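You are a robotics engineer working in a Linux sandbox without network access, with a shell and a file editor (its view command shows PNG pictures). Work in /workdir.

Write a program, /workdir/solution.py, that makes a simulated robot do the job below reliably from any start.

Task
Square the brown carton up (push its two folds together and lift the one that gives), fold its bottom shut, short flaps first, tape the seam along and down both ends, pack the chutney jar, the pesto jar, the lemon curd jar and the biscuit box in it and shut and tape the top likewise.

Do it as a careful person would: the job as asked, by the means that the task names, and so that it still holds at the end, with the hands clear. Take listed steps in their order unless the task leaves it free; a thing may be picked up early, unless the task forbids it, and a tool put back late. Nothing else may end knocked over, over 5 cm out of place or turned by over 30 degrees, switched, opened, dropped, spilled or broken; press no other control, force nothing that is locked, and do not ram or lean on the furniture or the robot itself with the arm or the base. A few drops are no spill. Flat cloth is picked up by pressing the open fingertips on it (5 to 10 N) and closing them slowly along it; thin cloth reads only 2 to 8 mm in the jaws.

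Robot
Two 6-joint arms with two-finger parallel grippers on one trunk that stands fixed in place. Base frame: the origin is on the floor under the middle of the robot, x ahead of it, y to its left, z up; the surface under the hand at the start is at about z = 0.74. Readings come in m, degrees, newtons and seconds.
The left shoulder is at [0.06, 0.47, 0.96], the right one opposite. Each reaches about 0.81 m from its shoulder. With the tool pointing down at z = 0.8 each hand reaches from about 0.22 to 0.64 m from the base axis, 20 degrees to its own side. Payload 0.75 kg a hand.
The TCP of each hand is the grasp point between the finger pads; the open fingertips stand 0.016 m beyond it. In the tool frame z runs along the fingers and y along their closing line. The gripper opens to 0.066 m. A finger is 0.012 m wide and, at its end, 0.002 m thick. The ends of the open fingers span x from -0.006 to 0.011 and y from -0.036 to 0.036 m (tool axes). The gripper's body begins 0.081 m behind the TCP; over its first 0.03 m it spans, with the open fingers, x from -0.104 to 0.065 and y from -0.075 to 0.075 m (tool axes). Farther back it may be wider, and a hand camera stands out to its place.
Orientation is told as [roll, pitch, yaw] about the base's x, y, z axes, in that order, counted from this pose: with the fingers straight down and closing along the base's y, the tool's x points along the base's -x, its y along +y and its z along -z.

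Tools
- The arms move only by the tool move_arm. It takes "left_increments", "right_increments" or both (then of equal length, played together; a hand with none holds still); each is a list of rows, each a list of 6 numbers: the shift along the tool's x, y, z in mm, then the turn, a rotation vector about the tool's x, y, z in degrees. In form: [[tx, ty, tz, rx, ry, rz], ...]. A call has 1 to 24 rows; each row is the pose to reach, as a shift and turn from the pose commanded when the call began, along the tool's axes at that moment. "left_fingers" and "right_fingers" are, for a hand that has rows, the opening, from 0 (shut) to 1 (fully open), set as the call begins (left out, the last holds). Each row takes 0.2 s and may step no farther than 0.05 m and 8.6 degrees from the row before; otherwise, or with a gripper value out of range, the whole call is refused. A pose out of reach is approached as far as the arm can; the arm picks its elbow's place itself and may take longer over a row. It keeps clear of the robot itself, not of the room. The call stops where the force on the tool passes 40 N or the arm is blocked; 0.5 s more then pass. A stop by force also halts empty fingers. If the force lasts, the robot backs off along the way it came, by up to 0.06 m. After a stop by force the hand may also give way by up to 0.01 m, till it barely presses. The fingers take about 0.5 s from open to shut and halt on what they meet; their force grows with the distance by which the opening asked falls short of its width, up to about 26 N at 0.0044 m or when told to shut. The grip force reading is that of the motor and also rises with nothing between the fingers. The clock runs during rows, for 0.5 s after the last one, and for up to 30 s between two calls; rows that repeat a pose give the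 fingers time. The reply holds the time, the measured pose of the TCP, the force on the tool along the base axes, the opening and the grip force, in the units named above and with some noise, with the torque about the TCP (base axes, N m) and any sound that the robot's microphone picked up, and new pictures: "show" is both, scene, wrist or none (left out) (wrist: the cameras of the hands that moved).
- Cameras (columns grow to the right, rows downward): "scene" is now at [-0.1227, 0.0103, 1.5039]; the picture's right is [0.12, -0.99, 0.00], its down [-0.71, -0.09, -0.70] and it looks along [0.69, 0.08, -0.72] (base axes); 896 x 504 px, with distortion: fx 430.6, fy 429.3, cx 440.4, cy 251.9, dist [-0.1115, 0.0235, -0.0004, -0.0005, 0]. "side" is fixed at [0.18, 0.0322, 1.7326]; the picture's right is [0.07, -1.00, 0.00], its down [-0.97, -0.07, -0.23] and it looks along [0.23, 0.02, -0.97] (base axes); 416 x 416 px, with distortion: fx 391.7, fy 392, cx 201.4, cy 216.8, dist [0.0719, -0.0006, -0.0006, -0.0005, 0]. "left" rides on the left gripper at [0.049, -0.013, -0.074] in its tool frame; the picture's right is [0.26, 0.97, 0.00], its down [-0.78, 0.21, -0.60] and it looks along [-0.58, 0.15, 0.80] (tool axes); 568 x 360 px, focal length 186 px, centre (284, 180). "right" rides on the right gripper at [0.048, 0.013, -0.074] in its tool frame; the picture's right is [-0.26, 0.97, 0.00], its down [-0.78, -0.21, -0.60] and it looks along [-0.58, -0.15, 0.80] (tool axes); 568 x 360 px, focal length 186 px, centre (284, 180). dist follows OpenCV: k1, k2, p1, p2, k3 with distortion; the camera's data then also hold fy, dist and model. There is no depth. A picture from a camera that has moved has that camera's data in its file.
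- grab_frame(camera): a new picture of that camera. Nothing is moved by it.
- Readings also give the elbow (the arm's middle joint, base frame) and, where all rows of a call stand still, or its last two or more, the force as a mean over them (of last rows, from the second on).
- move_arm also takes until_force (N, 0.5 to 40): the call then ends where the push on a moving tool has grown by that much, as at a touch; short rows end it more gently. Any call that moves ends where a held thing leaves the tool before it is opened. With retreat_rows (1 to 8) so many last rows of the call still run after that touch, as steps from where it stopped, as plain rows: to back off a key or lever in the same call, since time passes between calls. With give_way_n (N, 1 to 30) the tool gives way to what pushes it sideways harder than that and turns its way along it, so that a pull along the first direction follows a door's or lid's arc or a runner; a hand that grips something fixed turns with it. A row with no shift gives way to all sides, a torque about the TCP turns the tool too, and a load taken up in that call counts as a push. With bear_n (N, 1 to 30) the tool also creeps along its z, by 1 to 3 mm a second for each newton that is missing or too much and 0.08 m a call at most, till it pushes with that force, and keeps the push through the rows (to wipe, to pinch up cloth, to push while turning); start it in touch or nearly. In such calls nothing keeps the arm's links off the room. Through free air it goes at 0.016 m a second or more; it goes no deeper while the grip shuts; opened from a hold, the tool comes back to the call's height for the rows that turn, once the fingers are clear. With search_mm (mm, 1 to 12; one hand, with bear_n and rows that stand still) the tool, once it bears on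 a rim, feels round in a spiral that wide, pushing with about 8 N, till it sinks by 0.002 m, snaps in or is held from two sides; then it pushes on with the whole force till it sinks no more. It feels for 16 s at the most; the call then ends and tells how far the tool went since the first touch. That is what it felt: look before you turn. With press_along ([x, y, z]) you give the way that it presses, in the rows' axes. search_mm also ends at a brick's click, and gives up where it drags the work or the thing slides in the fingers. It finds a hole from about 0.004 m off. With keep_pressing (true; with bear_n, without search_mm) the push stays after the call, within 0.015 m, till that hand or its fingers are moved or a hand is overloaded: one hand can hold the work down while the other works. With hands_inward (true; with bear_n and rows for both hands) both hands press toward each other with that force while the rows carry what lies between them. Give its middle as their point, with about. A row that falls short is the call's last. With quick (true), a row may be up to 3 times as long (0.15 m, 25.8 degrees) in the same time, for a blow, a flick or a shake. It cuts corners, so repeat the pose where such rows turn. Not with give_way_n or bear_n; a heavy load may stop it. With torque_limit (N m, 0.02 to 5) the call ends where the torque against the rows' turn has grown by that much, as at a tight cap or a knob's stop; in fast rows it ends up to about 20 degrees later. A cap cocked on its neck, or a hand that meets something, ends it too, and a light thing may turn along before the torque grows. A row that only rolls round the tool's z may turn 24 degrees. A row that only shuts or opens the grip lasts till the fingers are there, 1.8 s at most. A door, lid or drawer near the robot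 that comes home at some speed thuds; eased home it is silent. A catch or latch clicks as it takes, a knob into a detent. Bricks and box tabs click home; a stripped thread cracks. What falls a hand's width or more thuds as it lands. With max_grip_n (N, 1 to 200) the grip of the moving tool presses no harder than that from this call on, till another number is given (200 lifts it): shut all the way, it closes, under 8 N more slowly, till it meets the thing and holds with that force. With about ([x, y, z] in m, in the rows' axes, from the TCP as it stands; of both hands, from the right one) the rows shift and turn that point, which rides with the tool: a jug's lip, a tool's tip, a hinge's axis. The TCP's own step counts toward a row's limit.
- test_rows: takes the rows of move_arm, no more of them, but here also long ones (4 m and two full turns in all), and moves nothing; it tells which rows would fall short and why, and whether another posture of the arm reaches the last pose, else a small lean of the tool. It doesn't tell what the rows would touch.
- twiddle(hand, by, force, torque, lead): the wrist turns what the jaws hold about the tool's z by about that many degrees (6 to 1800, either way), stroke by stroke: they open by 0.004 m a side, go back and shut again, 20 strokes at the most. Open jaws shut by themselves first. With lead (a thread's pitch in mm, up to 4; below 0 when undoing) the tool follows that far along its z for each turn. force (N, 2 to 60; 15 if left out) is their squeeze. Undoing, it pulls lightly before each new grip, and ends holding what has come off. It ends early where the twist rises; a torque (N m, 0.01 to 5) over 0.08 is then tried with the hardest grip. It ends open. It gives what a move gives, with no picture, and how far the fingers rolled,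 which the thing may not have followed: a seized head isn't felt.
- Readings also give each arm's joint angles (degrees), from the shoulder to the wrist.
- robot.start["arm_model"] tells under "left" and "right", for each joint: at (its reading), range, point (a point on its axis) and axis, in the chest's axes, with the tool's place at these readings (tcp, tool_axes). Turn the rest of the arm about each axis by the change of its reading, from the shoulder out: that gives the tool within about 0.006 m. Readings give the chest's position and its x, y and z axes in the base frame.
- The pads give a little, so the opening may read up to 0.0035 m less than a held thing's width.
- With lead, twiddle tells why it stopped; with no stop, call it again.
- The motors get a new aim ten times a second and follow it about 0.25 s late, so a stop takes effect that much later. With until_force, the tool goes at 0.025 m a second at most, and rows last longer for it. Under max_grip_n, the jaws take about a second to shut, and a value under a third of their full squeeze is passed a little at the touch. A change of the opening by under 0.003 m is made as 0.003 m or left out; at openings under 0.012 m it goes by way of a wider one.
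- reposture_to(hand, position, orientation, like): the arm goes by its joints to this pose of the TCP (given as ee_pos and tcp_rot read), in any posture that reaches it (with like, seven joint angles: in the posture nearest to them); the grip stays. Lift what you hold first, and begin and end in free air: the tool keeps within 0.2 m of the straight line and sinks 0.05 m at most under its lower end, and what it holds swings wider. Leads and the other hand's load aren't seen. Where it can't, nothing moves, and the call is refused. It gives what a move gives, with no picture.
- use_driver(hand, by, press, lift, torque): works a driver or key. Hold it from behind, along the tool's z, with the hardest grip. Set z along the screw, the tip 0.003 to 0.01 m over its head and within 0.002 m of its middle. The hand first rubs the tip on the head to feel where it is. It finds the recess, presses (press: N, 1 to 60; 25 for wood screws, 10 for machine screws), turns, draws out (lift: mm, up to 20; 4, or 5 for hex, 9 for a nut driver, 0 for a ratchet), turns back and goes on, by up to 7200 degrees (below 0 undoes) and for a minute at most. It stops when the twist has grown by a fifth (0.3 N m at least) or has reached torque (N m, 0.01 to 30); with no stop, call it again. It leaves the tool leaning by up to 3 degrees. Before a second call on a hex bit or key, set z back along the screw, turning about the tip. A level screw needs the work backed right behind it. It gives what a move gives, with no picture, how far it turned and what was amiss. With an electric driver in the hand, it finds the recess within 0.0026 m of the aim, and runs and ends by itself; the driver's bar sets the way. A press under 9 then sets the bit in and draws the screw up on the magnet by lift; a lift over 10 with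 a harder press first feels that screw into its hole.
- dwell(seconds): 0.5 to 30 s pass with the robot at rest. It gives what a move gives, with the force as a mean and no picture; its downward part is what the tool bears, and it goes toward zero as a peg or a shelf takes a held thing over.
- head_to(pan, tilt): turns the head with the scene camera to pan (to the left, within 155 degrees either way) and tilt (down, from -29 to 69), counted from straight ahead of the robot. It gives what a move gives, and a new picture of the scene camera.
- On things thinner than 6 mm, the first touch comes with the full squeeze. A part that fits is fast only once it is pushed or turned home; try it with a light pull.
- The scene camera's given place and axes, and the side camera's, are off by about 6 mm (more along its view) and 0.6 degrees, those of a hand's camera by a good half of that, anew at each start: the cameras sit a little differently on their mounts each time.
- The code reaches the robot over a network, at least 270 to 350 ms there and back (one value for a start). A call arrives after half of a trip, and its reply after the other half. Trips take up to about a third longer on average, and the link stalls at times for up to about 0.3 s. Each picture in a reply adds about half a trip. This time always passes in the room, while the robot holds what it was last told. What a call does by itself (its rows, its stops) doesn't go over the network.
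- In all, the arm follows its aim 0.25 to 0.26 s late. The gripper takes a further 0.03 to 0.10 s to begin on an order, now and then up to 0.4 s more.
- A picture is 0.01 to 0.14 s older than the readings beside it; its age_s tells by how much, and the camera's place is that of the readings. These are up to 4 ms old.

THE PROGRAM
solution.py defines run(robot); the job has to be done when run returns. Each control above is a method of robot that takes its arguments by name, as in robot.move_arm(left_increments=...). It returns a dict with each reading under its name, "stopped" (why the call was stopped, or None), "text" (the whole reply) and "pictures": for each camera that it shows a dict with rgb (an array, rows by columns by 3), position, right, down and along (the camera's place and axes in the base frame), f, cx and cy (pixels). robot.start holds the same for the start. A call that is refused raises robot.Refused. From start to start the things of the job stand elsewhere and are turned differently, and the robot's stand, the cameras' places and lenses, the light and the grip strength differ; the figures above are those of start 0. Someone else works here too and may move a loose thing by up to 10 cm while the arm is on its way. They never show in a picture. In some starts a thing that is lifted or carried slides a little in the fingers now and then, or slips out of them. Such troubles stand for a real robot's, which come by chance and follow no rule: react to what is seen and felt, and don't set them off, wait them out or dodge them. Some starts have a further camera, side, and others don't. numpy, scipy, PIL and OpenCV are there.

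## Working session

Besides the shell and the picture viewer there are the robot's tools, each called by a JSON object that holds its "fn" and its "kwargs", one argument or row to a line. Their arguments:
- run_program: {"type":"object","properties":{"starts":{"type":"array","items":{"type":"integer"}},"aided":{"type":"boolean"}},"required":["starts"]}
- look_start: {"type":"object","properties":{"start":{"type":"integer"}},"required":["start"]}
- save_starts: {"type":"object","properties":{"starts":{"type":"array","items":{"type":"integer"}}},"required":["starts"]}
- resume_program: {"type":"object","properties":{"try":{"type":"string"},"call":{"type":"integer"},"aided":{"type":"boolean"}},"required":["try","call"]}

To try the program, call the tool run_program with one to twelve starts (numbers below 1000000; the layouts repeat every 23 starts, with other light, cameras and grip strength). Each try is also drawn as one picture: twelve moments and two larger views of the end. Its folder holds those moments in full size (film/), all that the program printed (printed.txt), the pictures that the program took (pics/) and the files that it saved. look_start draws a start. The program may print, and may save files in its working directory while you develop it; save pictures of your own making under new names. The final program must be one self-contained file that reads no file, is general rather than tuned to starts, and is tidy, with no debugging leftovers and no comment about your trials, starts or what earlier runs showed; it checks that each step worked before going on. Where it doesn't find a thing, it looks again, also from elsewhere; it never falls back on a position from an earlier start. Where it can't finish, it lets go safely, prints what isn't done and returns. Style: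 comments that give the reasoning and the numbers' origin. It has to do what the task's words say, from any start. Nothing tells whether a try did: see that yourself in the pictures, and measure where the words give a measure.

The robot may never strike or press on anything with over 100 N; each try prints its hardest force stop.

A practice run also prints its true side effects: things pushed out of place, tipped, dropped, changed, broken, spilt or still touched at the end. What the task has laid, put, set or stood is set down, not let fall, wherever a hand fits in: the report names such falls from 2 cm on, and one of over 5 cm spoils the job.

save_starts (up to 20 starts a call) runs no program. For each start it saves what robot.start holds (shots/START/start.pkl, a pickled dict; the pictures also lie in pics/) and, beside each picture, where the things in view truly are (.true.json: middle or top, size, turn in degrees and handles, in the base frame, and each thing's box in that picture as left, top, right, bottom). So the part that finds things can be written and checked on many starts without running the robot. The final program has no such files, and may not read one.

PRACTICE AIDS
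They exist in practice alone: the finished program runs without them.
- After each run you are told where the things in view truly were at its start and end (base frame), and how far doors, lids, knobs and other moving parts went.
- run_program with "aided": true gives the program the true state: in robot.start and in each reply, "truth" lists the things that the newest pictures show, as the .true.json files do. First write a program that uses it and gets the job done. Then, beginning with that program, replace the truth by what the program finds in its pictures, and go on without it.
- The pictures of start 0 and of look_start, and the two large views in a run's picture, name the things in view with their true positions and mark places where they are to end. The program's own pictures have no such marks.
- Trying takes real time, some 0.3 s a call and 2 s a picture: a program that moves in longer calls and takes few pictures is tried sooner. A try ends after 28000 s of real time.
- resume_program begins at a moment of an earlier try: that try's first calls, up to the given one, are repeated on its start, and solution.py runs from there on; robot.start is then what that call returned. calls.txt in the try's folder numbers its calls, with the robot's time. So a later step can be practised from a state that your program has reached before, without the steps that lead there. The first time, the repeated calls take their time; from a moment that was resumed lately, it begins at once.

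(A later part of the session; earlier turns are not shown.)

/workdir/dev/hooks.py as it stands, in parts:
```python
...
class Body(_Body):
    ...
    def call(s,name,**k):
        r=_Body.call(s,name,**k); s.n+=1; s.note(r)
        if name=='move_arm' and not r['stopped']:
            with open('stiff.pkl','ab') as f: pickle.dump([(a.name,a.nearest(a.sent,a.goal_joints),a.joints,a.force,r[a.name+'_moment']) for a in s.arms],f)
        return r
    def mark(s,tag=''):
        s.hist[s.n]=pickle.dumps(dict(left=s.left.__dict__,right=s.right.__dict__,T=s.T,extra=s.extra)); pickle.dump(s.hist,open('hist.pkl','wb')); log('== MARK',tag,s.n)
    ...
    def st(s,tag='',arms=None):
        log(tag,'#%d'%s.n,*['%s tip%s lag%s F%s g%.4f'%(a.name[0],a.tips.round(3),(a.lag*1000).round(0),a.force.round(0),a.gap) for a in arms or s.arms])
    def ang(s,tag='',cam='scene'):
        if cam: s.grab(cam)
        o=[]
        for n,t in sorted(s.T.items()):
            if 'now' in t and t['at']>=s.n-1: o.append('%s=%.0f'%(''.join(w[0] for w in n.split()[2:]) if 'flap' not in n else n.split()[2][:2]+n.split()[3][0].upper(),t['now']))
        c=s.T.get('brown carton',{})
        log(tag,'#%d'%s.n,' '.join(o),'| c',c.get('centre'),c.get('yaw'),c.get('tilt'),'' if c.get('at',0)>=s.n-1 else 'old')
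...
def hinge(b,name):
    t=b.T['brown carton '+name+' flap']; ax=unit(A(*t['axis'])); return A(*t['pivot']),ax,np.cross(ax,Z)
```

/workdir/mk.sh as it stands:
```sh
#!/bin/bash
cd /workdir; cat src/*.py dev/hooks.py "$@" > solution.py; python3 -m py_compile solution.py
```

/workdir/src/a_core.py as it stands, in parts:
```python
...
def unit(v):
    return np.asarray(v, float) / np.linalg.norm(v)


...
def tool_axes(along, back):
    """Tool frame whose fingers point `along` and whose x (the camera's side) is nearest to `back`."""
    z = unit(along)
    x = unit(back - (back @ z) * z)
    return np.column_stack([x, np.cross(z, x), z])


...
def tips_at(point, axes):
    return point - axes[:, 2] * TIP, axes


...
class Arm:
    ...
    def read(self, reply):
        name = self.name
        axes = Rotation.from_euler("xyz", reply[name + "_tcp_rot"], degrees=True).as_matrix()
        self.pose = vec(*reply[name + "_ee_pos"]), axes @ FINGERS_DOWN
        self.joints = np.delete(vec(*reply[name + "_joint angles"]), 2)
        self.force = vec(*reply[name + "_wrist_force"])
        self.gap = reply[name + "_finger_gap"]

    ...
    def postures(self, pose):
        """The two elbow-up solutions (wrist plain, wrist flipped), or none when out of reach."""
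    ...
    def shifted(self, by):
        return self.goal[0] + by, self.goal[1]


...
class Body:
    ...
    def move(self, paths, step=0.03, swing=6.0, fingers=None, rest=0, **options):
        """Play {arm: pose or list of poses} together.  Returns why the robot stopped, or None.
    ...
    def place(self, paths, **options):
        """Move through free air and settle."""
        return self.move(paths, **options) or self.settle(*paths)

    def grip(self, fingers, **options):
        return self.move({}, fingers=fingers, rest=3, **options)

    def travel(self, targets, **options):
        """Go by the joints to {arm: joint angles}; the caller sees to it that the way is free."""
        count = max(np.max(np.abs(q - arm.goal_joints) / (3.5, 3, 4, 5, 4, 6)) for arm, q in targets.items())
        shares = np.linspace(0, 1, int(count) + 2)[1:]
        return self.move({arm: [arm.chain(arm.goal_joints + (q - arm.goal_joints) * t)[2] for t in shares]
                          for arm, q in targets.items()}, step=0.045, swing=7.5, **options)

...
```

View /workdir/v/m.png

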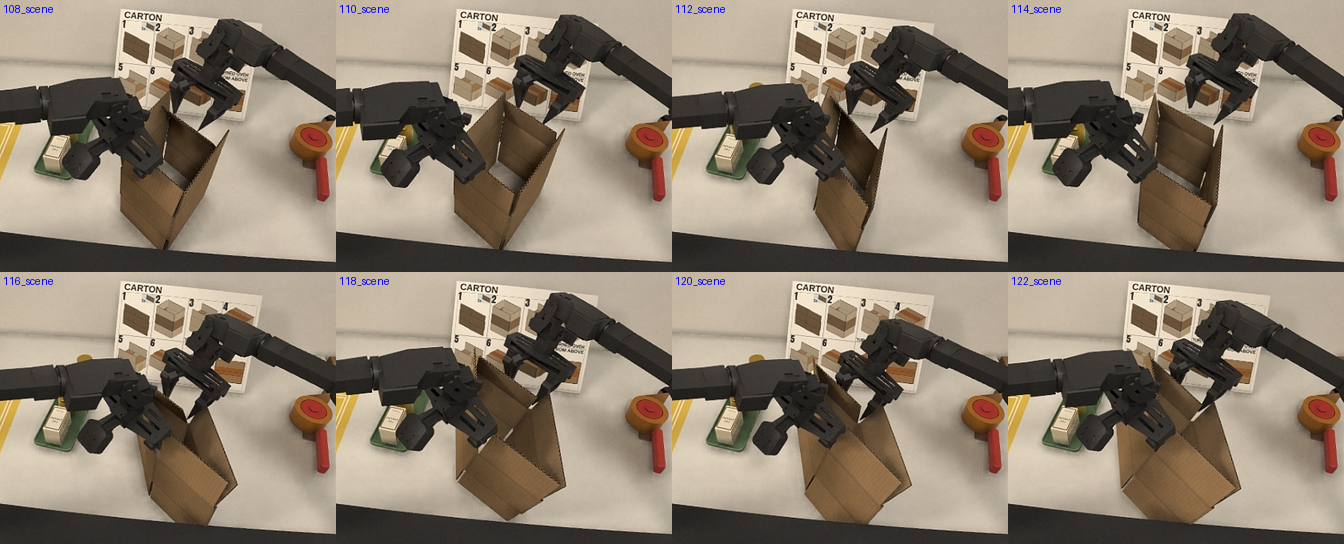

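```bash
cd /workdir
cat > dev/e11.py <<'E'
def fpose(h,inw,ang,r,axes,off=.002):
    t=np.radians(ang); d=Z*np.cos(t)+inw*np.sin(t); n=-inw*np.cos(t)+Z*np.sin(t)
    return tips_at(h+d*r+n*off-axes[:,0]*.011*np.sign(axes[:,0]@inw),axes)
def run(robot):
    b=Body(robot,resume=('032',77)); L,R=b.arms
    b.grip({R:.6}); b.move({R:R.shifted(Z*.06)},fingers={R:.6}); b.ang()
    hl,hr=hinge(b,'right bottom')[0],hinge(b,'left bottom')[0]
    a=unit(hl-hr); c=(hl+hr)/2; n=np.cross(a,Z); b.extra.update(a=a,c=c)
    hl,hr=c+a*.102,c-a*.102
    ra=tool_axes(-Z+a*.3,a); la=tool_axes(-Z,n)
    b.travel({R:R.postures(fpose(hr,a,0,.11,ra,.025))[0],L:L.postures((hl+Z*.11,la))[0]},fingers={L:.6,R:1})
    b.place({L:(hl+Z*.025,la),R:fpose(hr,a,0,.06,ra,.02)}); b.grip({L:0}); b.st('pinch'); b.ang(); b.mark()
    last=0
    for A_ in (30,60,90,110):
        b.move({R:[fpose(hr,a,k,.06,ra) for k in np.arange(last,A_+1,10)]},step=.012,rest=2); b.st(A_); b.ang(); b.mark()
        last=max(0,A_-40)
        if A_>=90: b.move({R:[fpose(hr,a,k,.06,ra) for k in np.arange(A_,last-1,-10)]},step=.012,rest=2); b.ang('   back')
        else: last=A_
    b.mark()
E
./mk.sh dev/e11.py
```

```text
(no output)
```

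{"fn": "resume_program", "kwargs": {
  "try": "032_start0",
  "call": 77,
  "aided": true
}}

```text
start 0: the program ran to its end; ended at 138 s after 20 calls; force stops 0; side effects: carton right bottom is still touched; carton left bottom is still touched; carton back bottom is still touched; picture: runs/033_start0/film.png
truly, at the start (base frame, m): brown carton middle [0.358, 0.006, 0.742], turned -72.0 degrees; chutney jar middle [0.684, 0.192, 0.778], turned 73.0 degrees; brown carton inside top [0.316, -0.008, 0.818], turned -72.0 degrees; pesto jar middle [0.605, 0.204, 0.778], turned 82.0 degrees; lemon curd jar middle [0.526, 0.217, 0.778], turned 91.0 degrees; biscuit box middle [0.447, 0.229, 0.774], turned 81.0 degrees; brown carton back bottom flap middle [0.319, -0.164, 0.751], turned to 0.0 degrees (shut 90.0, open 0.0); brown carton back wall middle [0.404, -0.137, 0.751], turned to 178.0 degrees (shut 90.0, open 0.0); brown carton front bottom flap middle [0.274, -0.021, 0.742], turned to 0.0 degrees (shut 90.0, open 0.0); brown carton left bottom flap middle [0.27, 0.004, 0.748], turned to 0.0 degrees (shut 90.0, open 0.0); brown carton left wall middle [0.351, 0.03, 0.748], turned to 2.0 degrees (shut 90.0, open 0.0); brown carton back top flap middle [0.488, -0.11, 0.751], turned to 0.0 degrees (shut 90.0, open 0.0); brown carton front top flap middle [0.443, 0.033, 0.742], turned to 0.0 degrees (shut 90.0, open 0.0); brown carton left top flap middle [0.432, 0.055, 0.748], turned to 0.0 degrees (shut 90.0, open 0.0); pantry tray middle [0.558, 0.212, 0.746], turned 81.0 degrees
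truly, at the end (base frame, m): brown carton middle [0.427, 0.082, 0.869], turned 179.0 degrees; chutney jar middle [0.684, 0.192, 0.778], turned 73.0 degrees; brown carton inside top [0.425, 0.007, 0.915], turned 179.0 degrees; pesto jar middle [0.605, 0.204, 0.778], turned 82.0 degrees; lemon curd jar middle [0.526, 0.217, 0.778], turned 91.0 degrees; biscuit box middle [0.447, 0.229, 0.774], turned 81.0 degrees; brown carton right bottom flap middle [0.272, 0.03, 0.951], turned to 2.8 degrees (shut 90.0, open 0.0); brown carton right wall middle [0.273, 0.03, 0.866], turned to 45.8 degrees (shut 90.0, open 0.0); brown carton back bottom flap middle [0.319, -0.026, 0.958], turned to -0.0 degrees (shut 90.0, open 0.0); brown carton back wall middle [0.321, -0.028, 0.869], turned to 134.2 degrees (shut 90.0, open 0.0); brown carton left bottom flap middle [0.472, 0.027, 0.956], turned to 1.2 degrees (shut 90.0, open 0.0); brown carton left wall middle [0.475, 0.025, 0.872], turned to 45.8 degrees (shut 90.0, open 0.0); brown carton right top flap middle [0.275, 0.028, 0.781], turned to 0.0 degrees (shut 90.0, open 0.0); brown carton front bottom flap middle [0.425, 0.085, 0.958], turned to -1.2 degrees (shut 90.0, open 0.0); brown carton back top flap middle [0.323, -0.03, 0.78], turned to 0.0 degrees (shut 90.0, open 0.0); brown carton left top flap middle [0.477, 0.023, 0.787], turned to 0.0 degrees (shut 90.0, open 0.0)
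truly, parts that move: brown carton back bottom flap turns from 90 (shut) to 0 (open) degrees: 0 at the start, -2.6 to 0 on the way, -0 at the end; brown carton back wall turns from 90 (shut) to 0 (open) degrees: 178 at the start, 91.6 to 178 on the way, 134.2 at the end; brown carton front bottom flap turns from 90 (shut) to 0 (open) degrees: 0 at the start, -1.2 to 1.2 on the way, -1.2 at the end; brown carton left bottom flap turns from 90 (shut) to 0 (open) degrees: 0 at the start, 0 to 4.6 on the way, 1.2 at the end; brown carton left wall turns from 90 (shut) to 0 (open) degrees: 2 at the start, 2 to 88.4 on the way, 45.8 at the end; brown carton back top flap turns from 90 (shut) to 0 (open) degrees: 0 at the start, -0.3 to 0.1 on the way, 0 at the end; brown carton front top flap turns from 90 (shut) to 0 (open) degrees: 0 at the start, 0 to 1.3 on the way, 1.3 at the end; brown carton left top flap turns from 90 (shut) to 0 (open) degrees: 0 at the start, 0 to 0 on the way, 0 at the end
```

```bash
cd /workdir && ./L; python3 dev/mont.py last scene 0.8 4 300,100,720,440 -8:
```

```text
/workdir/runs/033_start0/ 01:38
 #80 baB=-2 baT=0 bw=96 frB=1 frT=1 leB=0 lw=84 riB=0 riT=0 rw=84 | c [0.407, 0.014, 0.866] 138.0 90 
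pinch #84 l tip[0.276 0.031 0.922] lag[-2. -0.  0.] F[-1.  3.  3.] g0.0025 r tip[ 0.447 -0.125  0.97 ] lag[ 1. -1. -1.] F[6. 5. 0.] g0.0659
 #85 baB=-2 baT=0 bw=96 frB=1 leB=0 leT=0 lw=84 riB=0 riT=0 rw=84 | c [0.406, 0.018, 0.866] 139.0 90 
== MARK  85
30 #86 l tip[0.275 0.031 0.922] lag[-1.  0.  0.] F[-2.  2.  3.] g0.0023 r tip[ 0.413 -0.095  0.965] lag[-1.  0. -2.] F[12.  9.  2.] g0.0659
 #87 baB=-2 baT=0 bw=121 frB=-0 leB=4 leT=0 lw=59 riB=1 riT=0 rw=59 | c [0.425, 0.061, 0.867] 166.0 90 
== MARK  87
60 #88 l tip[0.275 0.031 0.922] lag[-1.  0.  0.] F[-1.  1.  3.] g0.0023 r tip[ 0.402 -0.082  0.949] lag[-7.  3. -7.] F[12.  7.  3.] g0.0659
 #89 baB=-2 baT=-0 bw=129 frB=-1 leB=4 leT=0 lw=51 riB=1 riT=0 rw=51 | c [0.427, 0.074, 0.867] 174.0 90 
== MARK  89
90 #90 l tip[0.273 0.03  0.922] lag[ 1.  1. -0.] F[-2.  1.  4.] g0.0025 r tip[ 0.397 -0.076  0.916] lag[-9.  4. -4.] F[ 4. -0.  6.] g0.0659
 #91 baB=-2 baT=-0 bw=133 frB=-1 leB=5 leT=0 lw=47 riB=1 riT=0 rw=47 | c [0.426, 0.077, 0.867] 177.0 90 
== MARK  91
   back #93 baB=-1 baT=0 bw=130 frB=-1 leB=1 leT=0 lw=50 riB=3 riT=0 rw=50 | c [0.427, 0.076, 0.869] 175.0 89 
110 #94 l tip[0.274 0.031 0.922] lag[-0.  0.  0.] F[-1.  1.  3.] g0.0025 r tip[ 0.392 -0.073  0.896] lag[-1. -1. -5.] F[3. 1. 4.] g0.0659
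 #95 baB=-0 baT=-0 bw=135 frB=-1 leB=1 leT=0 lw=45 riB=3 riT=0 rw=45 | c [0.427, 0.083, 0.869] -180.0 89 
== MARK  95
   back #97 baB=-0 baT=0 bw=134 frB=-1 leB=1 leT=0 lw=46 riB=3 riT=0 rw=46 | c [0.427, 0.082, 0.869] 179.0 89 
== MARK  97
/workdir/runs/033_start0 8 (1344, 544)
```

View /workdir/v/m.png

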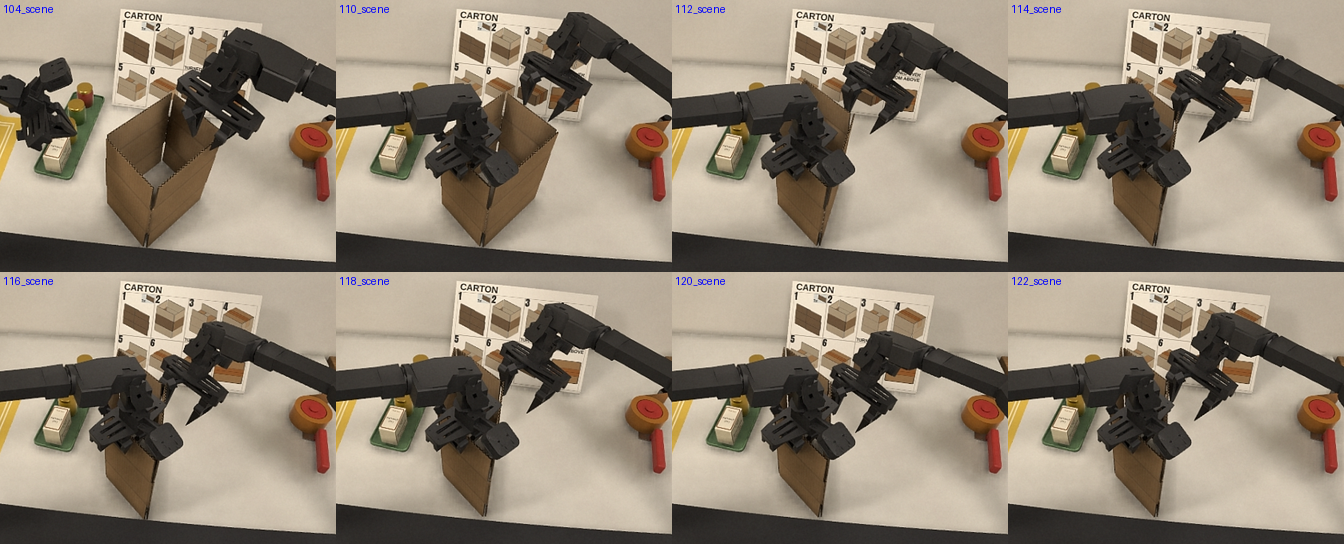

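```bash
cd /workdir && cat > dev/e11.py <<'E'
def fpose(h,inw,ang,r,axes,off=.002):
    t=np.radians(ang); d=Z*np.cos(t)+inw*np.sin(t); n=-inw*np.cos(t)+Z*np.sin(t)
    return tips_at(h+d*r+n*off-axes[:,0]*.011*np.sign(axes[:,0]@inw),axes)
def run(robot):
    b=Body(robot,resume=('032',77)); L,R=b.arms
    b.grip({R:.6}); b.move({R:R.shifted(Z*.06)},fingers={R:.6}); b.ang()
    hl,hr=hinge(b,'right bottom')[0],hinge(b,'left bottom')[0]
    a=unit(hl-hr); c=(hl+hr)/2; n=np.cross(a,Z); b.extra.update(a=a,c=c)
    hl,hr=c+a*.102,c-a*.102
    la=tool_axes(-Z-a*.3,-a); ra=tool_axes(-Z,-n)
    b.travel({L:L.postures(fpose(hl-n*.06,-a,0,.11,la,.025))[0],R:R.postures((hr+Z*.11,ra))[0]},fingers={R:.6,L:1})
    b.place({R:(hr+Z*.025,ra),L:fpose(hl-n*.06,-a,0,.06,la,.025)}); b.grip({R:0}); b.st('pinch'); b.ang(); b.mark()
    b.move({L:fpose(hl-n*.06,-a,0,.06,la,.0)},step=.01)
    last=0
    for A_ in (30,60,90,110):
        b.move({L:[fpose(hl-n*.044,-a,k,.06,la) for k in np.arange(last,A_+1,10)]},step=.012,rest=2); b.st(A_); b.ang(); b.mark()
        last=max(0,A_-40)
        if A_>=90: b.move({L:[fpose(hl-n*.044,-a,k,.06,la) for k in np.arange(A_,last-1,-10)]},step=.012,rest=2); b.ang('   back')
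        else: last=A_
    b.mark()
E
./mk.sh dev/e11.py
```

```text
(no output)
```

{"fn": "resume_program", "kwargs": {
  "try": "032_start0",
  "call": 77,
  "aided": true
}}

```text
start 0: the program ran to its end; ended at 145 s after 22 calls; force stops 0; side effects: carton left bottom is still touched; picture: runs/034_start0/film.png
truly, at the start (base frame, m): brown carton middle [0.358, 0.006, 0.742], turned -72.0 degrees; chutney jar middle [0.684, 0.192, 0.778], turned 73.0 degrees; brown carton inside top [0.316, -0.008, 0.818], turned -72.0 degrees; pesto jar middle [0.605, 0.204, 0.778], turned 82.0 degrees; lemon curd jar middle [0.526, 0.217, 0.778], turned 91.0 degrees; biscuit box middle [0.447, 0.229, 0.774], turned 81.0 degrees; brown carton back bottom flap middle [0.319, -0.164, 0.751], turned to 0.0 degrees (shut 90.0, open 0.0); brown carton back wall middle [0.404, -0.137, 0.751], turned to 178.0 degrees (shut 90.0, open 0.0); brown carton front bottom flap middle [0.274, -0.021, 0.742], turned to 0.0 degrees (shut 90.0, open 0.0); brown carton left bottom flap middle [0.27, 0.004, 0.748], turned to 0.0 degrees (shut 90.0, open 0.0); brown carton left wall middle [0.351, 0.03, 0.748], turned to 2.0 degrees (shut 90.0, open 0.0); brown carton back top flap middle [0.488, -0.11, 0.751], turned to 0.0 degrees (shut 90.0, open 0.0); brown carton front top flap middle [0.443, 0.033, 0.742], turned to 0.0 degrees (shut 90.0, open 0.0); brown carton left top flap middle [0.432, 0.055, 0.748], turned to 0.0 degrees (shut 90.0, open 0.0); pantry tray middle [0.558, 0.212, 0.746], turned 81.0 degrees
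truly, at the end (base frame, m): brown carton middle [0.373, -0.05, 0.866], turned -178.0 degrees; chutney jar middle [0.684, 0.192, 0.778], turned 73.0 degrees; brown carton inside top [0.376, -0.126, 0.911], turned -178.0 degrees; pesto jar middle [0.605, 0.204, 0.778], turned 82.0 degrees; lemon curd jar middle [0.526, 0.217, 0.778], turned 91.0 degrees; biscuit box middle [0.447, 0.229, 0.774], turned 81.0 degrees; brown carton left bottom flap middle [0.426, -0.106, 0.951], turned to 1.9 degrees (shut 90.0, open 0.0); brown carton left wall middle [0.427, -0.107, 0.866], turned to 48.1 degrees (shut 90.0, open 0.0); brown carton front bottom flap middle [0.373, -0.05, 0.955], turned to 0.5 degrees (shut 90.0, open 0.0); brown carton right bottom flap middle [0.225, -0.112, 0.951], turned to 1.5 degrees (shut 90.0, open 0.0); brown carton right wall middle [0.224, -0.111, 0.866], turned to 48.1 degrees (shut 90.0, open 0.0); brown carton back bottom flap middle [0.277, -0.169, 0.955], turned to -1.7 degrees (shut 90.0, open 0.0); brown carton left top flap middle [0.427, -0.107, 0.782], turned to 0.0 degrees (shut 90.0, open 0.0); brown carton back wall middle [0.277, -0.168, 0.866], turned to 131.9 degrees (shut 90.0, open 0.0); brown carton front top flap middle [0.373, -0.049, 0.778], turned to -0.5 degrees (shut 90.0, open 0.0); brown carton right top flap middle [0.224, -0.111, 0.782], turned to 0.0 degrees (shut 90.0, open 0.0)
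truly, parts that move: brown carton back bottom flap turns from 90 (shut) to 0 (open) degrees: 0 at the start, -1.7 to 0 on the way, -1.7 at the end; brown carton back wall turns from 90 (shut) to 0 (open) degrees: 178 at the start, 93.7 to 178 on the way, 131.9 at the end; brown carton front bottom flap turns from 90 (shut) to 0 (open) degrees: 0 at the start, 0 to 1.2 on the way, 0.5 at the end; brown carton left bottom flap turns from 90 (shut) to 0 (open) degrees: 0 at the start, 0 to 2.5 on the way, 1.9 at the end; brown carton left wall turns from 90 (shut) to 0 (open) degrees: 2 at the start, 2 to 86.3 on the way, 48.1 at the end; brown carton back top flap turns from 90 (shut) to 0 (open) degrees: 0 at the start, 0 to 0.1 on the way, 0.1 at the end; brown carton front top flap turns from 90 (shut) to 0 (open) degrees: 0 at the start, -0.7 to 1.3 on the way, -0.5 at the end; brown carton left top flap turns from 90 (shut) to 0 (open) degrees: 0 at the start, 0 to 0 on the way, 0 at the end
```

```bash
cd /workdir && ./L; python3 dev/mont.py last scene 0.8 4 300,100,720,440 -8:
```

```text
/workdir/runs/034_start0/ 01:40
 #80 baB=-2 baT=0 bw=96 frB=1 frT=1 leB=0 lw=84 riB=0 riT=0 rw=84 | c [0.407, 0.014, 0.866] 138.0 90 
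pinch #85 l tip[0.207 0.011 0.971] lag[ 1. -0. -1.] F[0. 0. 2.] g0.0657 r tip[ 0.424 -0.105  0.92 ] lag[ 1. -1.  2.] F[2. 3. 5.] g0.0023
 #86 baB=-2 baT=0 bw=94 frB=1 frT=1 leB=1 leT=0 lw=86 riB=0 rw=86 | c [0.388, 0.018, 0.866] 143.0 90 
== MARK  86
30 #88 l tip[ 0.251 -0.016  0.969] lag[ 7.  2. -6.] F[-7. 10. -1.] g0.0655 r tip[ 0.428 -0.109  0.92 ] lag[-3.  3.  2.] F[3. 1. 4.] g0.0023
 #89 baB=-2 bw=114 frB=1 frT=1 leB=2 leT=0 lw=66 riB=2 riT=0 rw=66 | c [0.377, -0.017, 0.868] 163.0 90 
== MARK  89
60 #90 l tip[ 0.255 -0.037  0.95 ] lag[19.  8. -8.] F[-8. 10.  1.] g0.0653 r tip[ 0.434 -0.115  0.92 ] lag[-9.  9.  2.] F[3. 0. 4.] g0.0025
 #91 baB=-2 bw=122 frB=1 frT=-0 leB=2 leT=0 lw=58 riB=3 riT=0 rw=58 | c [0.384, -0.034, 0.866] 168.0 90 
== MARK  91
90 #92 l tip[ 0.28  -0.035  0.917] lag[ 1. -0. -5.] F[-2.  3.  1.] g0.0657 r tip[ 0.433 -0.113  0.92 ] lag[-7.  7.  2.] F[4. 0. 4.] g0.0023
 #93 baB=-2 bw=130 frB=1 frT=-0 leB=2 leT=0 lw=50 riB=2 riT=0 rw=50 | c [0.378, -0.049, 0.866] 179.0 90 
== MARK  93
   back #95 baB=-2 bw=130 frB=1 frT=0 leB=2 leT=0 lw=50 riB=2 riT=0 rw=50 | c [0.376, -0.048, 0.866] 179.0 90 
110 #96 l tip[ 0.279 -0.035  0.898] lag[ 0.  2. -7.] F[ 1. -1.  3.] g0.0657 r tip[ 0.43  -0.111  0.92 ] lag[-5.  4.  2.] F[ 2. -1.  4.] g0.0023
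 #97 baB=-2 bw=132 frB=1 frT=-1 leB=2 leT=0 lw=48 riB=2 riT=0 rw=48 | c [0.374, -0.05, 0.866] -178.0 90 
== MARK  97
   back #99 baB=-2 bw=132 frB=0 frT=-0 leB=2 leT=0 lw=48 riB=2 riT=0 rw=48 | c [0.373, -0.05, 0.866] -178.0 90 
== MARK  99
/workdir/runs/034_start0 8 (1344, 544)
```

View /workdir/v/m.png

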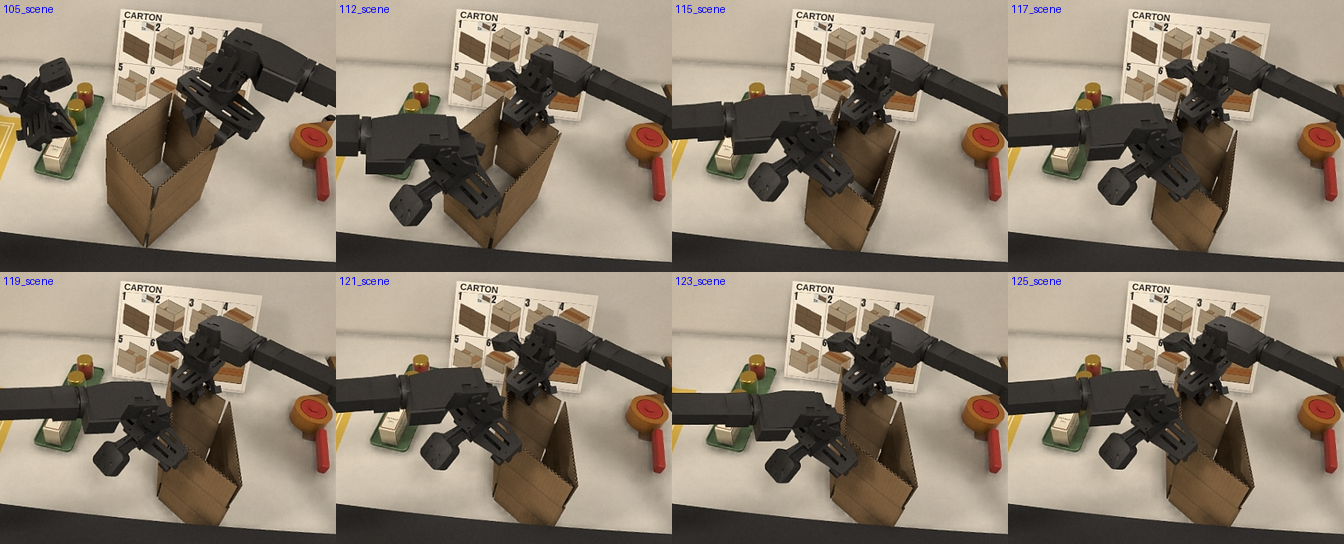

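```bash
cd /workdir && cat > dev/e11.py <<'E'
def run(robot):
    b=Body(robot,resume=('033',85)); L,R=b.arms
    a,c=b.extra['a'],b.extra['c']; n=np.cross(a,Z)
    hr=hinge(b,'left bottom')[0]
    def pad(ang,r,tilt,half=.02,off=.002):
        t=np.radians(ang); d=Z*np.cos(t)+a*np.sin(t); nn=-a*np.cos(t)+Z*np.sin(t)
        ax=tool_axes(-Z*np.cos(np.radians(tilt))+a*np.sin(np.radians(tilt)),-n); up=np.cross(ax[:,2],ax[:,0]); up*=np.sign(up@a)
        return tips_at(hr+d*r+nn*off+up*half,ax)
    b.move({R:R.shifted(Z*.04)})
    b.move({R:pad(0,.10,10,off=.01)},fingers={R:.6}); b.place({R:pad(0,.058,10,off=.012)}); b.ang(); b.mark()
    last=0
    for A_ in (15,30,60,90,110):
        b.move({R:[pad(k,.058,10+k*.15) for k in np.arange(last,A_+1,5)]},step=.012,rest=2); b.st(A_); b.ang(); b.mark()
        last=max(0,A_-40)
        if A_>=90: b.move({R:[pad(k,.058,10+k*.15) for k in np.arange(A_,last-1,-10)]},step=.012,rest=2); b.ang('   back')
        else: last=A_
    b.mark()
E
./mk.sh dev/e11.py
```

```text
(no output)
```

{"fn": "resume_program", "kwargs": {
  "try": "033_start0",
  "call": 85,
  "aided": true
}}

```text
start 0: the program ran to its end; ended at 151 s after 19 calls; force stops 0; side effects: carton left bottom is still touched; carton right bottom is still touched; picture: runs/035_start0/film.png
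truly, at the start (base frame, m): brown carton middle [0.358, 0.006, 0.742], turned -72.0 degrees; chutney jar middle [0.684, 0.192, 0.778], turned 73.0 degrees; brown carton inside top [0.316, -0.008, 0.818], turned -72.0 degrees; pesto jar middle [0.605, 0.204, 0.778], turned 82.0 degrees; lemon curd jar middle [0.526, 0.217, 0.778], turned 91.0 degrees; biscuit box middle [0.447, 0.229, 0.774], turned 81.0 degrees; brown carton back bottom flap middle [0.319, -0.164, 0.751], turned to 0.0 degrees (shut 90.0, open 0.0); brown carton back wall middle [0.404, -0.137, 0.751], turned to 178.0 degrees (shut 90.0, open 0.0); brown carton front bottom flap middle [0.274, -0.021, 0.742], turned to 0.0 degrees (shut 90.0, open 0.0); brown carton left bottom flap middle [0.27, 0.004, 0.748], turned to 0.0 degrees (shut 90.0, open 0.0); brown carton left wall middle [0.351, 0.03, 0.748], turned to 2.0 degrees (shut 90.0, open 0.0); brown carton back top flap middle [0.488, -0.11, 0.751], turned to 0.0 degrees (shut 90.0, open 0.0); brown carton front top flap middle [0.443, 0.033, 0.742], turned to 0.0 degrees (shut 90.0, open 0.0); brown carton left top flap middle [0.432, 0.055, 0.748], turned to 0.0 degrees (shut 90.0, open 0.0); pantry tray middle [0.558, 0.212, 0.746], turned 81.0 degrees
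truly, at the end (base frame, m): brown carton middle [0.403, 0.02, 0.866], turned 138.0 degrees; chutney jar middle [0.684, 0.192, 0.778], turned 73.0 degrees; brown carton inside top [0.352, -0.038, 0.911], turned 138.0 degrees; pesto jar middle [0.605, 0.204, 0.778], turned 82.0 degrees; lemon curd jar middle [0.526, 0.217, 0.778], turned 91.0 degrees; biscuit box middle [0.447, 0.229, 0.774], turned 81.0 degrees; brown carton right bottom flap middle [0.274, 0.032, 0.951], turned to 1.1 degrees (shut 90.0, open 0.0); brown carton left bottom flap middle [0.4, -0.078, 0.927], turned to 69.2 degrees (shut 90.0, open 0.0); brown carton right wall middle [0.273, 0.032, 0.866], turned to 87.4 degrees (shut 90.0, open 0.0); brown carton front bottom flap middle [0.404, 0.02, 0.955], turned to -1.5 degrees (shut 90.0, open 0.0); brown carton back bottom flap middle [0.295, -0.092, 0.955], turned to -1.7 degrees (shut 90.0, open 0.0); brown carton left wall middle [0.426, -0.103, 0.866], turned to 87.4 degrees (shut 90.0, open 0.0); brown carton back wall middle [0.296, -0.091, 0.866], turned to 92.6 degrees (shut 90.0, open 0.0); brown carton right top flap middle [0.274, 0.032, 0.782], turned to 0.0 degrees (shut 90.0, open 0.0); brown carton left top flap middle [0.426, -0.103, 0.782], turned to 0.0 degrees (shut 90.0, open 0.0); brown carton front top flap middle [0.402, 0.019, 0.778], turned to 1.3 degrees (shut 90.0, open 0.0)
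truly, parts that move: brown carton back bottom flap turns from 90 (shut) to 0 (open) degrees: 0 at the start, -1.7 to 0 on the way, -1.7 at the end; brown carton back wall turns from 90 (shut) to 0 (open) degrees: 178 at the start, 92.6 to 178 on the way, 92.6 at the end; brown carton front bottom flap turns from 90 (shut) to 0 (open) degrees: 0 at the start, -6.1 to 1.2 on the way, -1.5 at the end; brown carton left bottom flap turns from 90 (shut) to 0 (open) degrees: 0 at the start, 0 to 105.7 on the way, 69.2 at the end; brown carton left wall turns from 90 (shut) to 0 (open) degrees: 2 at the start, 2 to 87.4 on the way, 87.4 at the end; brown carton back top flap turns from 90 (shut) to 0 (open) degrees: 0 at the start, -0.1 to 0.6 on the way, -0.1 at the end; brown carton front top flap turns from 90 (shut) to 0 (open) degrees: 0 at the start, 0 to 1.9 on the way, 1.3 at the end; brown carton left top flap turns from 90 (shut) to 0 (open) degrees: 0 at the start, 0 to 0 on the way, 0 at the end
```

```bash
cd /workdir && ./L; python3 dev/mont.py last scene 0.8 4 300,100,720,440 -8:
```

```text
/workdir/runs/035_start0/ 01:42
 #90 baB=-2 baT=0 bw=96 frB=1 frT=1 leB=0 lw=84 riB=1 riT=0 rw=84 | c [0.406, 0.018, 0.866] 139.0 90 
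== MARK  90
15 #91 l tip[0.275 0.031 0.922] lag[-1. -0.  0.] F[-2. -0.  7.] g0.0025 r tip[ 0.41  -0.086  0.976] lag[-7.  6. -2.] F[12.  9.  3.] g0.0405
 #92 baB=-2 baT=0 bw=95 frB=1 frT=1 leB=9 lw=85 riB=1 riT=0 rw=85 | c [0.405, 0.018, 0.867] 139.0 90 
== MARK  92
30 #93 l tip[0.275 0.031 0.922] lag[-1. -0.  0.] F[-2.  2.  6.] g0.0025 r tip[ 0.405 -0.081  0.976] lag[-12.  10.  -7.] F[10.  4.  2.] g0.0407
 #94 baB=-2 baT=0 bw=95 frB=1 frT=1 leB=16 lw=85 riB=1 riT=0 rw=85 | c [0.404, 0.018, 0.867] 139.0 90 
== MARK  94
60 #95 l tip[0.275 0.031 0.922] lag[-1. -0.  0.] F[ 0. -0.  5.] g0.0025 r tip[ 0.386 -0.064  0.963] lag[ -9.   8. -12.] F[6. 1. 6.] g0.0403
 #96 baB=-2 baT=1 bw=94 frB=-1 leB=46 leT=0 lw=86 riB=1 riT=0 rw=86 | c [0.403, 0.019, 0.867] 139.0 90 
== MARK  96
90 #97 l tip[0.277 0.032 0.922] lag[-3. -1.  0.] F[0. 1. 6.] g0.0023 r tip[ 0.377 -0.053  0.937] lag[ -6.   2. -14.] F[ 1. -2. 15.] g0.0397
 #98 baB=-2 bw=93 frB=-6 frT=2 leB=79 leT=0 lw=87 riB=1 riT=0 rw=87 | c [0.404, 0.02, 0.866] 139.0 90 
== MARK  98
   back #100 baB=-2 baT=-0 bw=93 frB=-2 frT=2 leB=48 lw=87 riB=1 riT=0 rw=87 | c [0.404, 0.02, 0.866] 139.0 90 
110 #101 l tip[0.276 0.032 0.922] lag[-2. -1.  0.] F[-0.  0.  5.] g0.0023 r tip[ 0.371 -0.049  0.911] lag[ 2. -4. -7.] F[1. 1. 6.] g0.0399
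 #102 baB=-2 bw=93 frB=-2 frT=1 leB=106 leT=0 lw=87 riB=1 riT=0 rw=87 | c [0.403, 0.02, 0.866] 138.0 90 
== MARK  102
   back #104 baB=-2 bw=93 frB=-2 frT=1 leB=69 leT=0 lw=87 riB=1 riT=0 rw=87 | c [0.403, 0.02, 0.866] 138.0 90 
== MARK  104
/workdir/runs/035_start0 8 (1344, 544)
```

View /workdir/v/m.png

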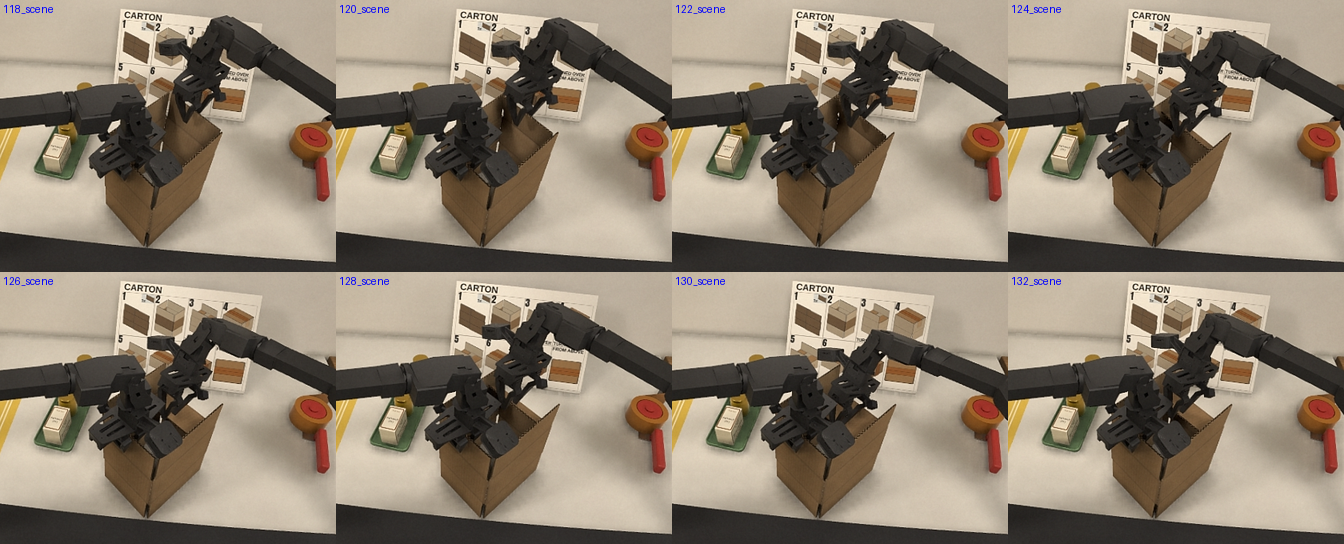

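```bash
cd /workdir
cat > dev/e11.py <<'E'
def run(robot):
    b=Body(robot,resume=('035',104)); L,R=b.arms
    a,c=b.extra['a'],b.extra['c']; n=np.cross(a,Z)
    hr=hinge(b,'left bottom')[0]
    def pad(ang,r,tilt,half=.02,off=.002):
        t=np.radians(ang); d=Z*np.cos(t)+a*np.sin(t); nn=-a*np.cos(t)+Z*np.sin(t)
        ax=tool_axes(-Z*np.cos(np.radians(tilt))+a*np.sin(np.radians(tilt)),-n); up=np.cross(ax[:,2],ax[:,0]); up*=np.sign(up@a)
        return tips_at(hr+d*r+nn*off+up*half,ax)
    def arc(x,y): b.move({R:[pad(k,.058-.012*np.clip((k-90)/45,0,1),min(22,10+k*.15)) for k in np.linspace(x,y,int(abs(x-y)/10)+2)]},step=.012,rest=2)
    arc(70,20); b.ang('rest'); last=20
    for A_ in (110,110,130,150,150):
        arc(last,A_); b.st(A_,[R]); b.ang(); b.mark()
        if A_==150: b.call('dwell',seconds=8)
        arc(A_,30); last=30; b.ang('   rest')
    b.call('dwell',seconds=20); b.ang('later')
    b.mark()
E
./mk.sh dev/e11.py
```

```text
(no output)
```

{"fn": "resume_program", "kwargs": {
  "try": "035_start0",
  "call": 104,
  "aided": true
}}

```text
start 0: the program ran to its end; ended at 236 s after 26 calls; force stops 0; side effects: carton right bottom is still touched; picture: runs/036_start0/film.png
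truly, at the start (base frame, m): brown carton middle [0.358, 0.006, 0.742], turned -72.0 degrees; chutney jar middle [0.684, 0.192, 0.778], turned 73.0 degrees; brown carton inside top [0.316, -0.008, 0.818], turned -72.0 degrees; pesto jar middle [0.605, 0.204, 0.778], turned 82.0 degrees; lemon curd jar middle [0.526, 0.217, 0.778], turned 91.0 degrees; biscuit box middle [0.447, 0.229, 0.774], turned 81.0 degrees; brown carton back bottom flap middle [0.319, -0.164, 0.751], turned to 0.0 degrees (shut 90.0, open 0.0); brown carton back wall middle [0.404, -0.137, 0.751], turned to 178.0 degrees (shut 90.0, open 0.0); brown carton front bottom flap middle [0.274, -0.021, 0.742], turned to 0.0 degrees (shut 90.0, open 0.0); brown carton left bottom flap middle [0.27, 0.004, 0.748], turned to 0.0 degrees (shut 90.0, open 0.0); brown carton left wall middle [0.351, 0.03, 0.748], turned to 2.0 degrees (shut 90.0, open 0.0); brown carton back top flap middle [0.488, -0.11, 0.751], turned to 0.0 degrees (shut 90.0, open 0.0); brown carton front top flap middle [0.443, 0.033, 0.742], turned to 0.0 degrees (shut 90.0, open 0.0); brown carton left top flap middle [0.432, 0.055, 0.748], turned to 0.0 degrees (shut 90.0, open 0.0); pantry tray middle [0.558, 0.212, 0.746], turned 81.0 degrees
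truly, at the end (base frame, m): brown carton middle [0.403, 0.019, 0.866], turned 138.0 degrees; chutney jar middle [0.684, 0.192, 0.778], turned 73.0 degrees; brown carton inside top [0.352, -0.038, 0.911], turned 138.0 degrees; pesto jar middle [0.605, 0.204, 0.778], turned 82.0 degrees; lemon curd jar middle [0.526, 0.217, 0.778], turned 91.0 degrees; biscuit box middle [0.447, 0.229, 0.774], turned 81.0 degrees; brown carton right bottom flap middle [0.274, 0.031, 0.951], turned to 1.0 degrees (shut 90.0, open 0.0); brown carton right wall middle [0.274, 0.032, 0.866], turned to 87.4 degrees (shut 90.0, open 0.0); brown carton left bottom flap middle [0.399, -0.077, 0.91], turned to 95.2 degrees (shut 90.0, open 0.0); brown carton front bottom flap middle [0.404, 0.02, 0.955], turned to -1.4 degrees (shut 90.0, open 0.0); brown carton back bottom flap middle [0.296, -0.092, 0.955], turned to -1.6 degrees (shut 90.0, open 0.0); brown carton left wall middle [0.426, -0.104, 0.866], turned to 87.4 degrees (shut 90.0, open 0.0); brown carton back wall middle [0.297, -0.091, 0.866], turned to 92.6 degrees (shut 90.0, open 0.0); brown carton right top flap middle [0.274, 0.032, 0.782], turned to 0.0 degrees (shut 90.0, open 0.0); brown carton front top flap middle [0.403, 0.019, 0.778], turned to 1.2 degrees (shut 90.0, open 0.0); brown carton back top flap middle [0.297, -0.091, 0.778], turned to 0.1 degrees (shut 90.0, open 0.0)
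truly, parts that move: brown carton back bottom flap turns from 90 (shut) to 0 (open) degrees: 0 at the start, -1.7 to 0 on the way, -1.6 at the end; brown carton back wall turns from 90 (shut) to 0 (open) degrees: 178 at the start, 92.5 to 178 on the way, 92.6 at the end; brown carton front bottom flap turns from 90 (shut) to 0 (open) degrees: 0 at the start, -6.1 to 1.2 on the way, -1.4 at the end; brown carton left bottom flap turns from 90 (shut) to 0 (open) degrees: 0 at the start, 0 to 132.2 on the way, 95.2 at the end; brown carton left wall turns from 90 (shut) to 0 (open) degrees: 2 at the start, 2 to 87.5 on the way, 87.4 at the end; brown carton back top flap turns from 90 (shut) to 0 (open) degrees: 0 at the start, -0.1 to 0.6 on the way, 0.1 at the end; brown carton front top flap turns from 90 (shut) to 0 (open) degrees: 0 at the start, 0 to 1.9 on the way, 1.2 at the end; brown carton left top flap turns from 90 (shut) to 0 (open) degrees: 0 at the start, 0 to 0 on the way, 0 at the end
```

```bash
cd /workdir && ./L
```

```text
/workdir/runs/036_start0/ 01:47
rest #106 baB=-2 baT=0 bw=93 frB=-2 frT=1 leB=56 lw=87 riB=1 riT=0 rw=87 | c [0.403, 0.02, 0.866] 138.0 90 
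110 #107 r tip[ 0.366 -0.046  0.912] lag[  9. -10.  -8.] F[1. 2. 4.] g0.0397
 #108 baB=-2 bw=92 frB=-2 frT=1 leB=102 leT=0 lw=88 riB=1 riT=0 rw=88 | c [0.403, 0.02, 0.866] 138.0 90 
== MARK  108
   rest #110 baB=-2 baT=0 bw=93 frB=-2 frT=1 leB=58 lw=87 riB=1 riT=0 rw=87 | c [0.403, 0.02, 0.866] 138.0 90 
110 #111 r tip[ 0.366 -0.047  0.911] lag[ 9. -9. -7.] F[1. 2. 5.] g0.0397
 #112 baB=-2 bw=93 frB=-2 frT=1 leB=102 leT=0 lw=87 riB=1 riT=0 rw=87 | c [0.403, 0.02, 0.866] 138.0 90 
== MARK  112
   rest #114 baB=-2 baT=0 bw=93 frB=-2 frT=1 leB=59 lw=87 riB=1 riT=0 rw=87 | c [0.403, 0.02, 0.866] 138.0 90 
130 #115 r tip[ 0.372 -0.053  0.898] lag[ 12. -12.  -6.] F[-2.  2.  4.] g0.0395
 #116 baB=-2 bw=93 frB=-2 frT=1 leB=116 leT=0 lw=87 riB=1 riT=0 rw=87 | c [0.403, 0.02, 0.866] 138.0 90 
== MARK  116
   rest #118 baB=-2 baT=0 bw=93 frB=-2 frT=1 leB=65 lw=87 riB=1 riT=0 rw=87 | c [0.403, 0.02, 0.866] 138.0 90 
150 #119 r tip[ 0.38  -0.059  0.888] lag[ 14. -15.  -6.] F[-0.  3.  4.] g0.0395
 #120 baB=-2 baT=-0 bw=93 frB=-2 frT=1 leB=130 leT=0 lw=87 riB=1 rw=87 | c [0.403, 0.02, 0.866] 138.0 90 
== MARK  120
   rest #123 baB=-2 baT=0 bw=93 frB=-1 frT=1 leB=79 lw=87 riB=1 riT=0 rw=87 | c [0.403, 0.02, 0.866] 138.0 90 
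150 #124 r tip[ 0.38  -0.061  0.886] lag[ 13. -13.  -5.] F[-2.  3.  4.] g0.0395
 #125 baB=-2 baT=0 bw=93 frB=-1 frT=1 leB=132 leT=0 lw=87 riB=1 rw=87 | c [0.403, 0.02, 0.866] 138.0 90 
== MARK  125
   rest #128 baB=-2 baT=0 bw=93 frB=-1 frT=1 leB=96 lw=87 riB=1 riT=0 rw=87 | c [0.403, 0.019, 0.866] 138.0 90 
later #130 baB=-2 baT=0 bw=93 frB=-1 frT=1 leB=95 lw=87 riB=1 riT=0 rw=87 | c [0.403, 0.019, 0.866] 138.0 90 
== MARK  130
```

```bash
cd /workdir
python3 - <<'E'
s=open('dev/e11.py').read()
s=s.replace("('035',104)","('036',114)")
i=s.index("    arc(70,20)")
s=s[:i]+'''    for n_ in (1,3,6):
        arc(30,110); b.ang()
        for k in range(n_): b.call('dwell',seconds=30)
        b.st(n_,[R]); b.ang(); arc(110,30); b.ang('   rest')
    b.call('dwell',seconds=30); b.ang('later')
    b.mark()
'''
open('dev/e11.py','w').write(s)
E
./mk.sh dev/e11.py
```

```text
(no output)
```

{"fn": "resume_program", "kwargs": {
  "try": "036_start0",
  "call": 114,
  "aided": true
}}

```text
start 0: the program crashed; ended at 170 s after 0 calls; force stops 0; side effects: carton right bottom is still touched; picture: runs/037_start0/film.png
truly, at the start (base frame, m): brown carton middle [0.358, 0.006, 0.742], turned -72.0 degrees; chutney jar middle [0.684, 0.192, 0.778], turned 73.0 degrees; brown carton inside top [0.316, -0.008, 0.818], turned -72.0 degrees; pesto jar middle [0.605, 0.204, 0.778], turned 82.0 degrees; lemon curd jar middle [0.526, 0.217, 0.778], turned 91.0 degrees; biscuit box middle [0.447, 0.229, 0.774], turned 81.0 degrees; brown carton back bottom flap middle [0.319, -0.164, 0.751], turned to 0.0 degrees (shut 90.0, open 0.0); brown carton back wall middle [0.404, -0.137, 0.751], turned to 178.0 degrees (shut 90.0, open 0.0); brown carton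 front bottom flap middle [0.274, -0.021, 0.742], turned to 0.0 degrees (shut 90.0, open 0.0); brown carton left bottom flap middle [0.27, 0.004, 0.748], turned to 0.0 degrees (shut 90.0, open 0.0); brown carton left wall middle [0.351, 0.03, 0.748], turned to 2.0 degrees (shut 90.0, open 0.0); brown carton back top flap middle [0.488, -0.11, 0.751], turned to 0.0 degrees (shut 90.0, open 0.0); brown carton front top flap middle [0.443, 0.033, 0.742], turned to 0.0 degrees (shut 90.0, open 0.0); brown carton left top flap middle [0.432, 0.055, 0.748], turned to 0.0 degrees (shut 90.0, open 0.0); pantry tray middle [0.558, 0.212, 0.746], turned 81.0 degrees
truly, at the end (base frame, m): brown carton middle [0.403, 0.02, 0.866], turned 138.0 degrees; chutney jar middle [0.684, 0.192, 0.778], turned 73.0 degrees; brown carton inside top [0.352, -0.038, 0.911], turned 138.0 degrees; pesto jar middle [0.605, 0.204, 0.778], turned 82.0 degrees; lemon curd jar middle [0.526, 0.217, 0.778], turned 91.0 degrees; biscuit box middle [0.447, 0.229, 0.774], turned 81.0 degrees; brown carton right bottom flap middle [0.274, 0.032, 0.951], turned to 1.1 degrees (shut 90.0, open 0.0); brown carton left bottom flap middle [0.402, -0.081, 0.933], turned to 58.7 degrees (shut 90.0, open 0.0); brown carton right wall middle [0.273, 0.032, 0.866], turned to 87.4 degrees (shut 90.0, open 0.0); brown carton front bottom flap middle [0.404, 0.02, 0.955], turned to -1.5 degrees (shut 90.0, open 0.0); brown carton back bottom flap middle [0.295, -0.092, 0.955], turned to -1.6 degrees (shut 90.0, open 0.0); brown carton left wall middle [0.426, -0.104, 0.866], turned to 87.4 degrees (shut 90.0, open 0.0); brown carton back wall middle [0.296, -0.091, 0.866], turned to 92.6 degrees (shut 90.0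, open 0.0); brown carton right top flap middle [0.274, 0.032, 0.782], turned to 0.0 degrees (shut 90.0, open 0.0); brown carton front top flap middle [0.402, 0.019, 0.778], turned to 1.2 degrees (shut 90.0, open 0.0); brown carton back top flap middle [0.296, -0.091, 0.778], turned to 0.2 degrees (shut 90.0, open 0.0)
truly, parts that move: brown carton back bottom flap turns from 90 (shut) to 0 (open) degrees: 0 at the start, -1.7 to 0 on the way, -1.6 at the end; brown carton back wall turns from 90 (shut) to 0 (open) degrees: 178 at the start, 92.5 to 178 on the way, 92.6 at the end; brown carton front bottom flap turns from 90 (shut) to 0 (open) degrees: 0 at the start, -1.5 to 0 on the way, -1.5 at the end; brown carton left bottom flap turns from 90 (shut) to 0 (open) degrees: 0 at the start, 0 to 102.5 on the way, 58.7 at the end; brown carton left wall turns from 90 (shut) to 0 (open) degrees: 2 at the start, 2 to 87.5 on the way, 87.4 at the end; brown carton back top flap turns from 90 (shut) to 0 (open) degrees: 0 at the start, 0 to 0.2 on the way, 0.2 at the end; brown carton front top flap turns from 90 (shut) to 0 (open) degrees: 0 at the start, 0 to 1.4 on the way, 1.2 at the end; brown carton left top flap turns from 90 (shut) to 0 (open) degrees: 0 at the start, 0 to 0 on the way, 0 at the end
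Traceback (most recent call last):
  File "solution.py", line 346, in run
    b=Body(robot,resume=('036',114)); L,R=b.arms
  File "solution.py", line 300, in __init__
    s.n=n; s.hist={k:v for k,v in H.items() if k<=n}; st=pickle.loads(H[n])
                                                                      ~^^^
KeyError: 114
```

```bash
cd /workdir && ./L
```

```text
/workdir/runs/037_start0/ 01:49
```

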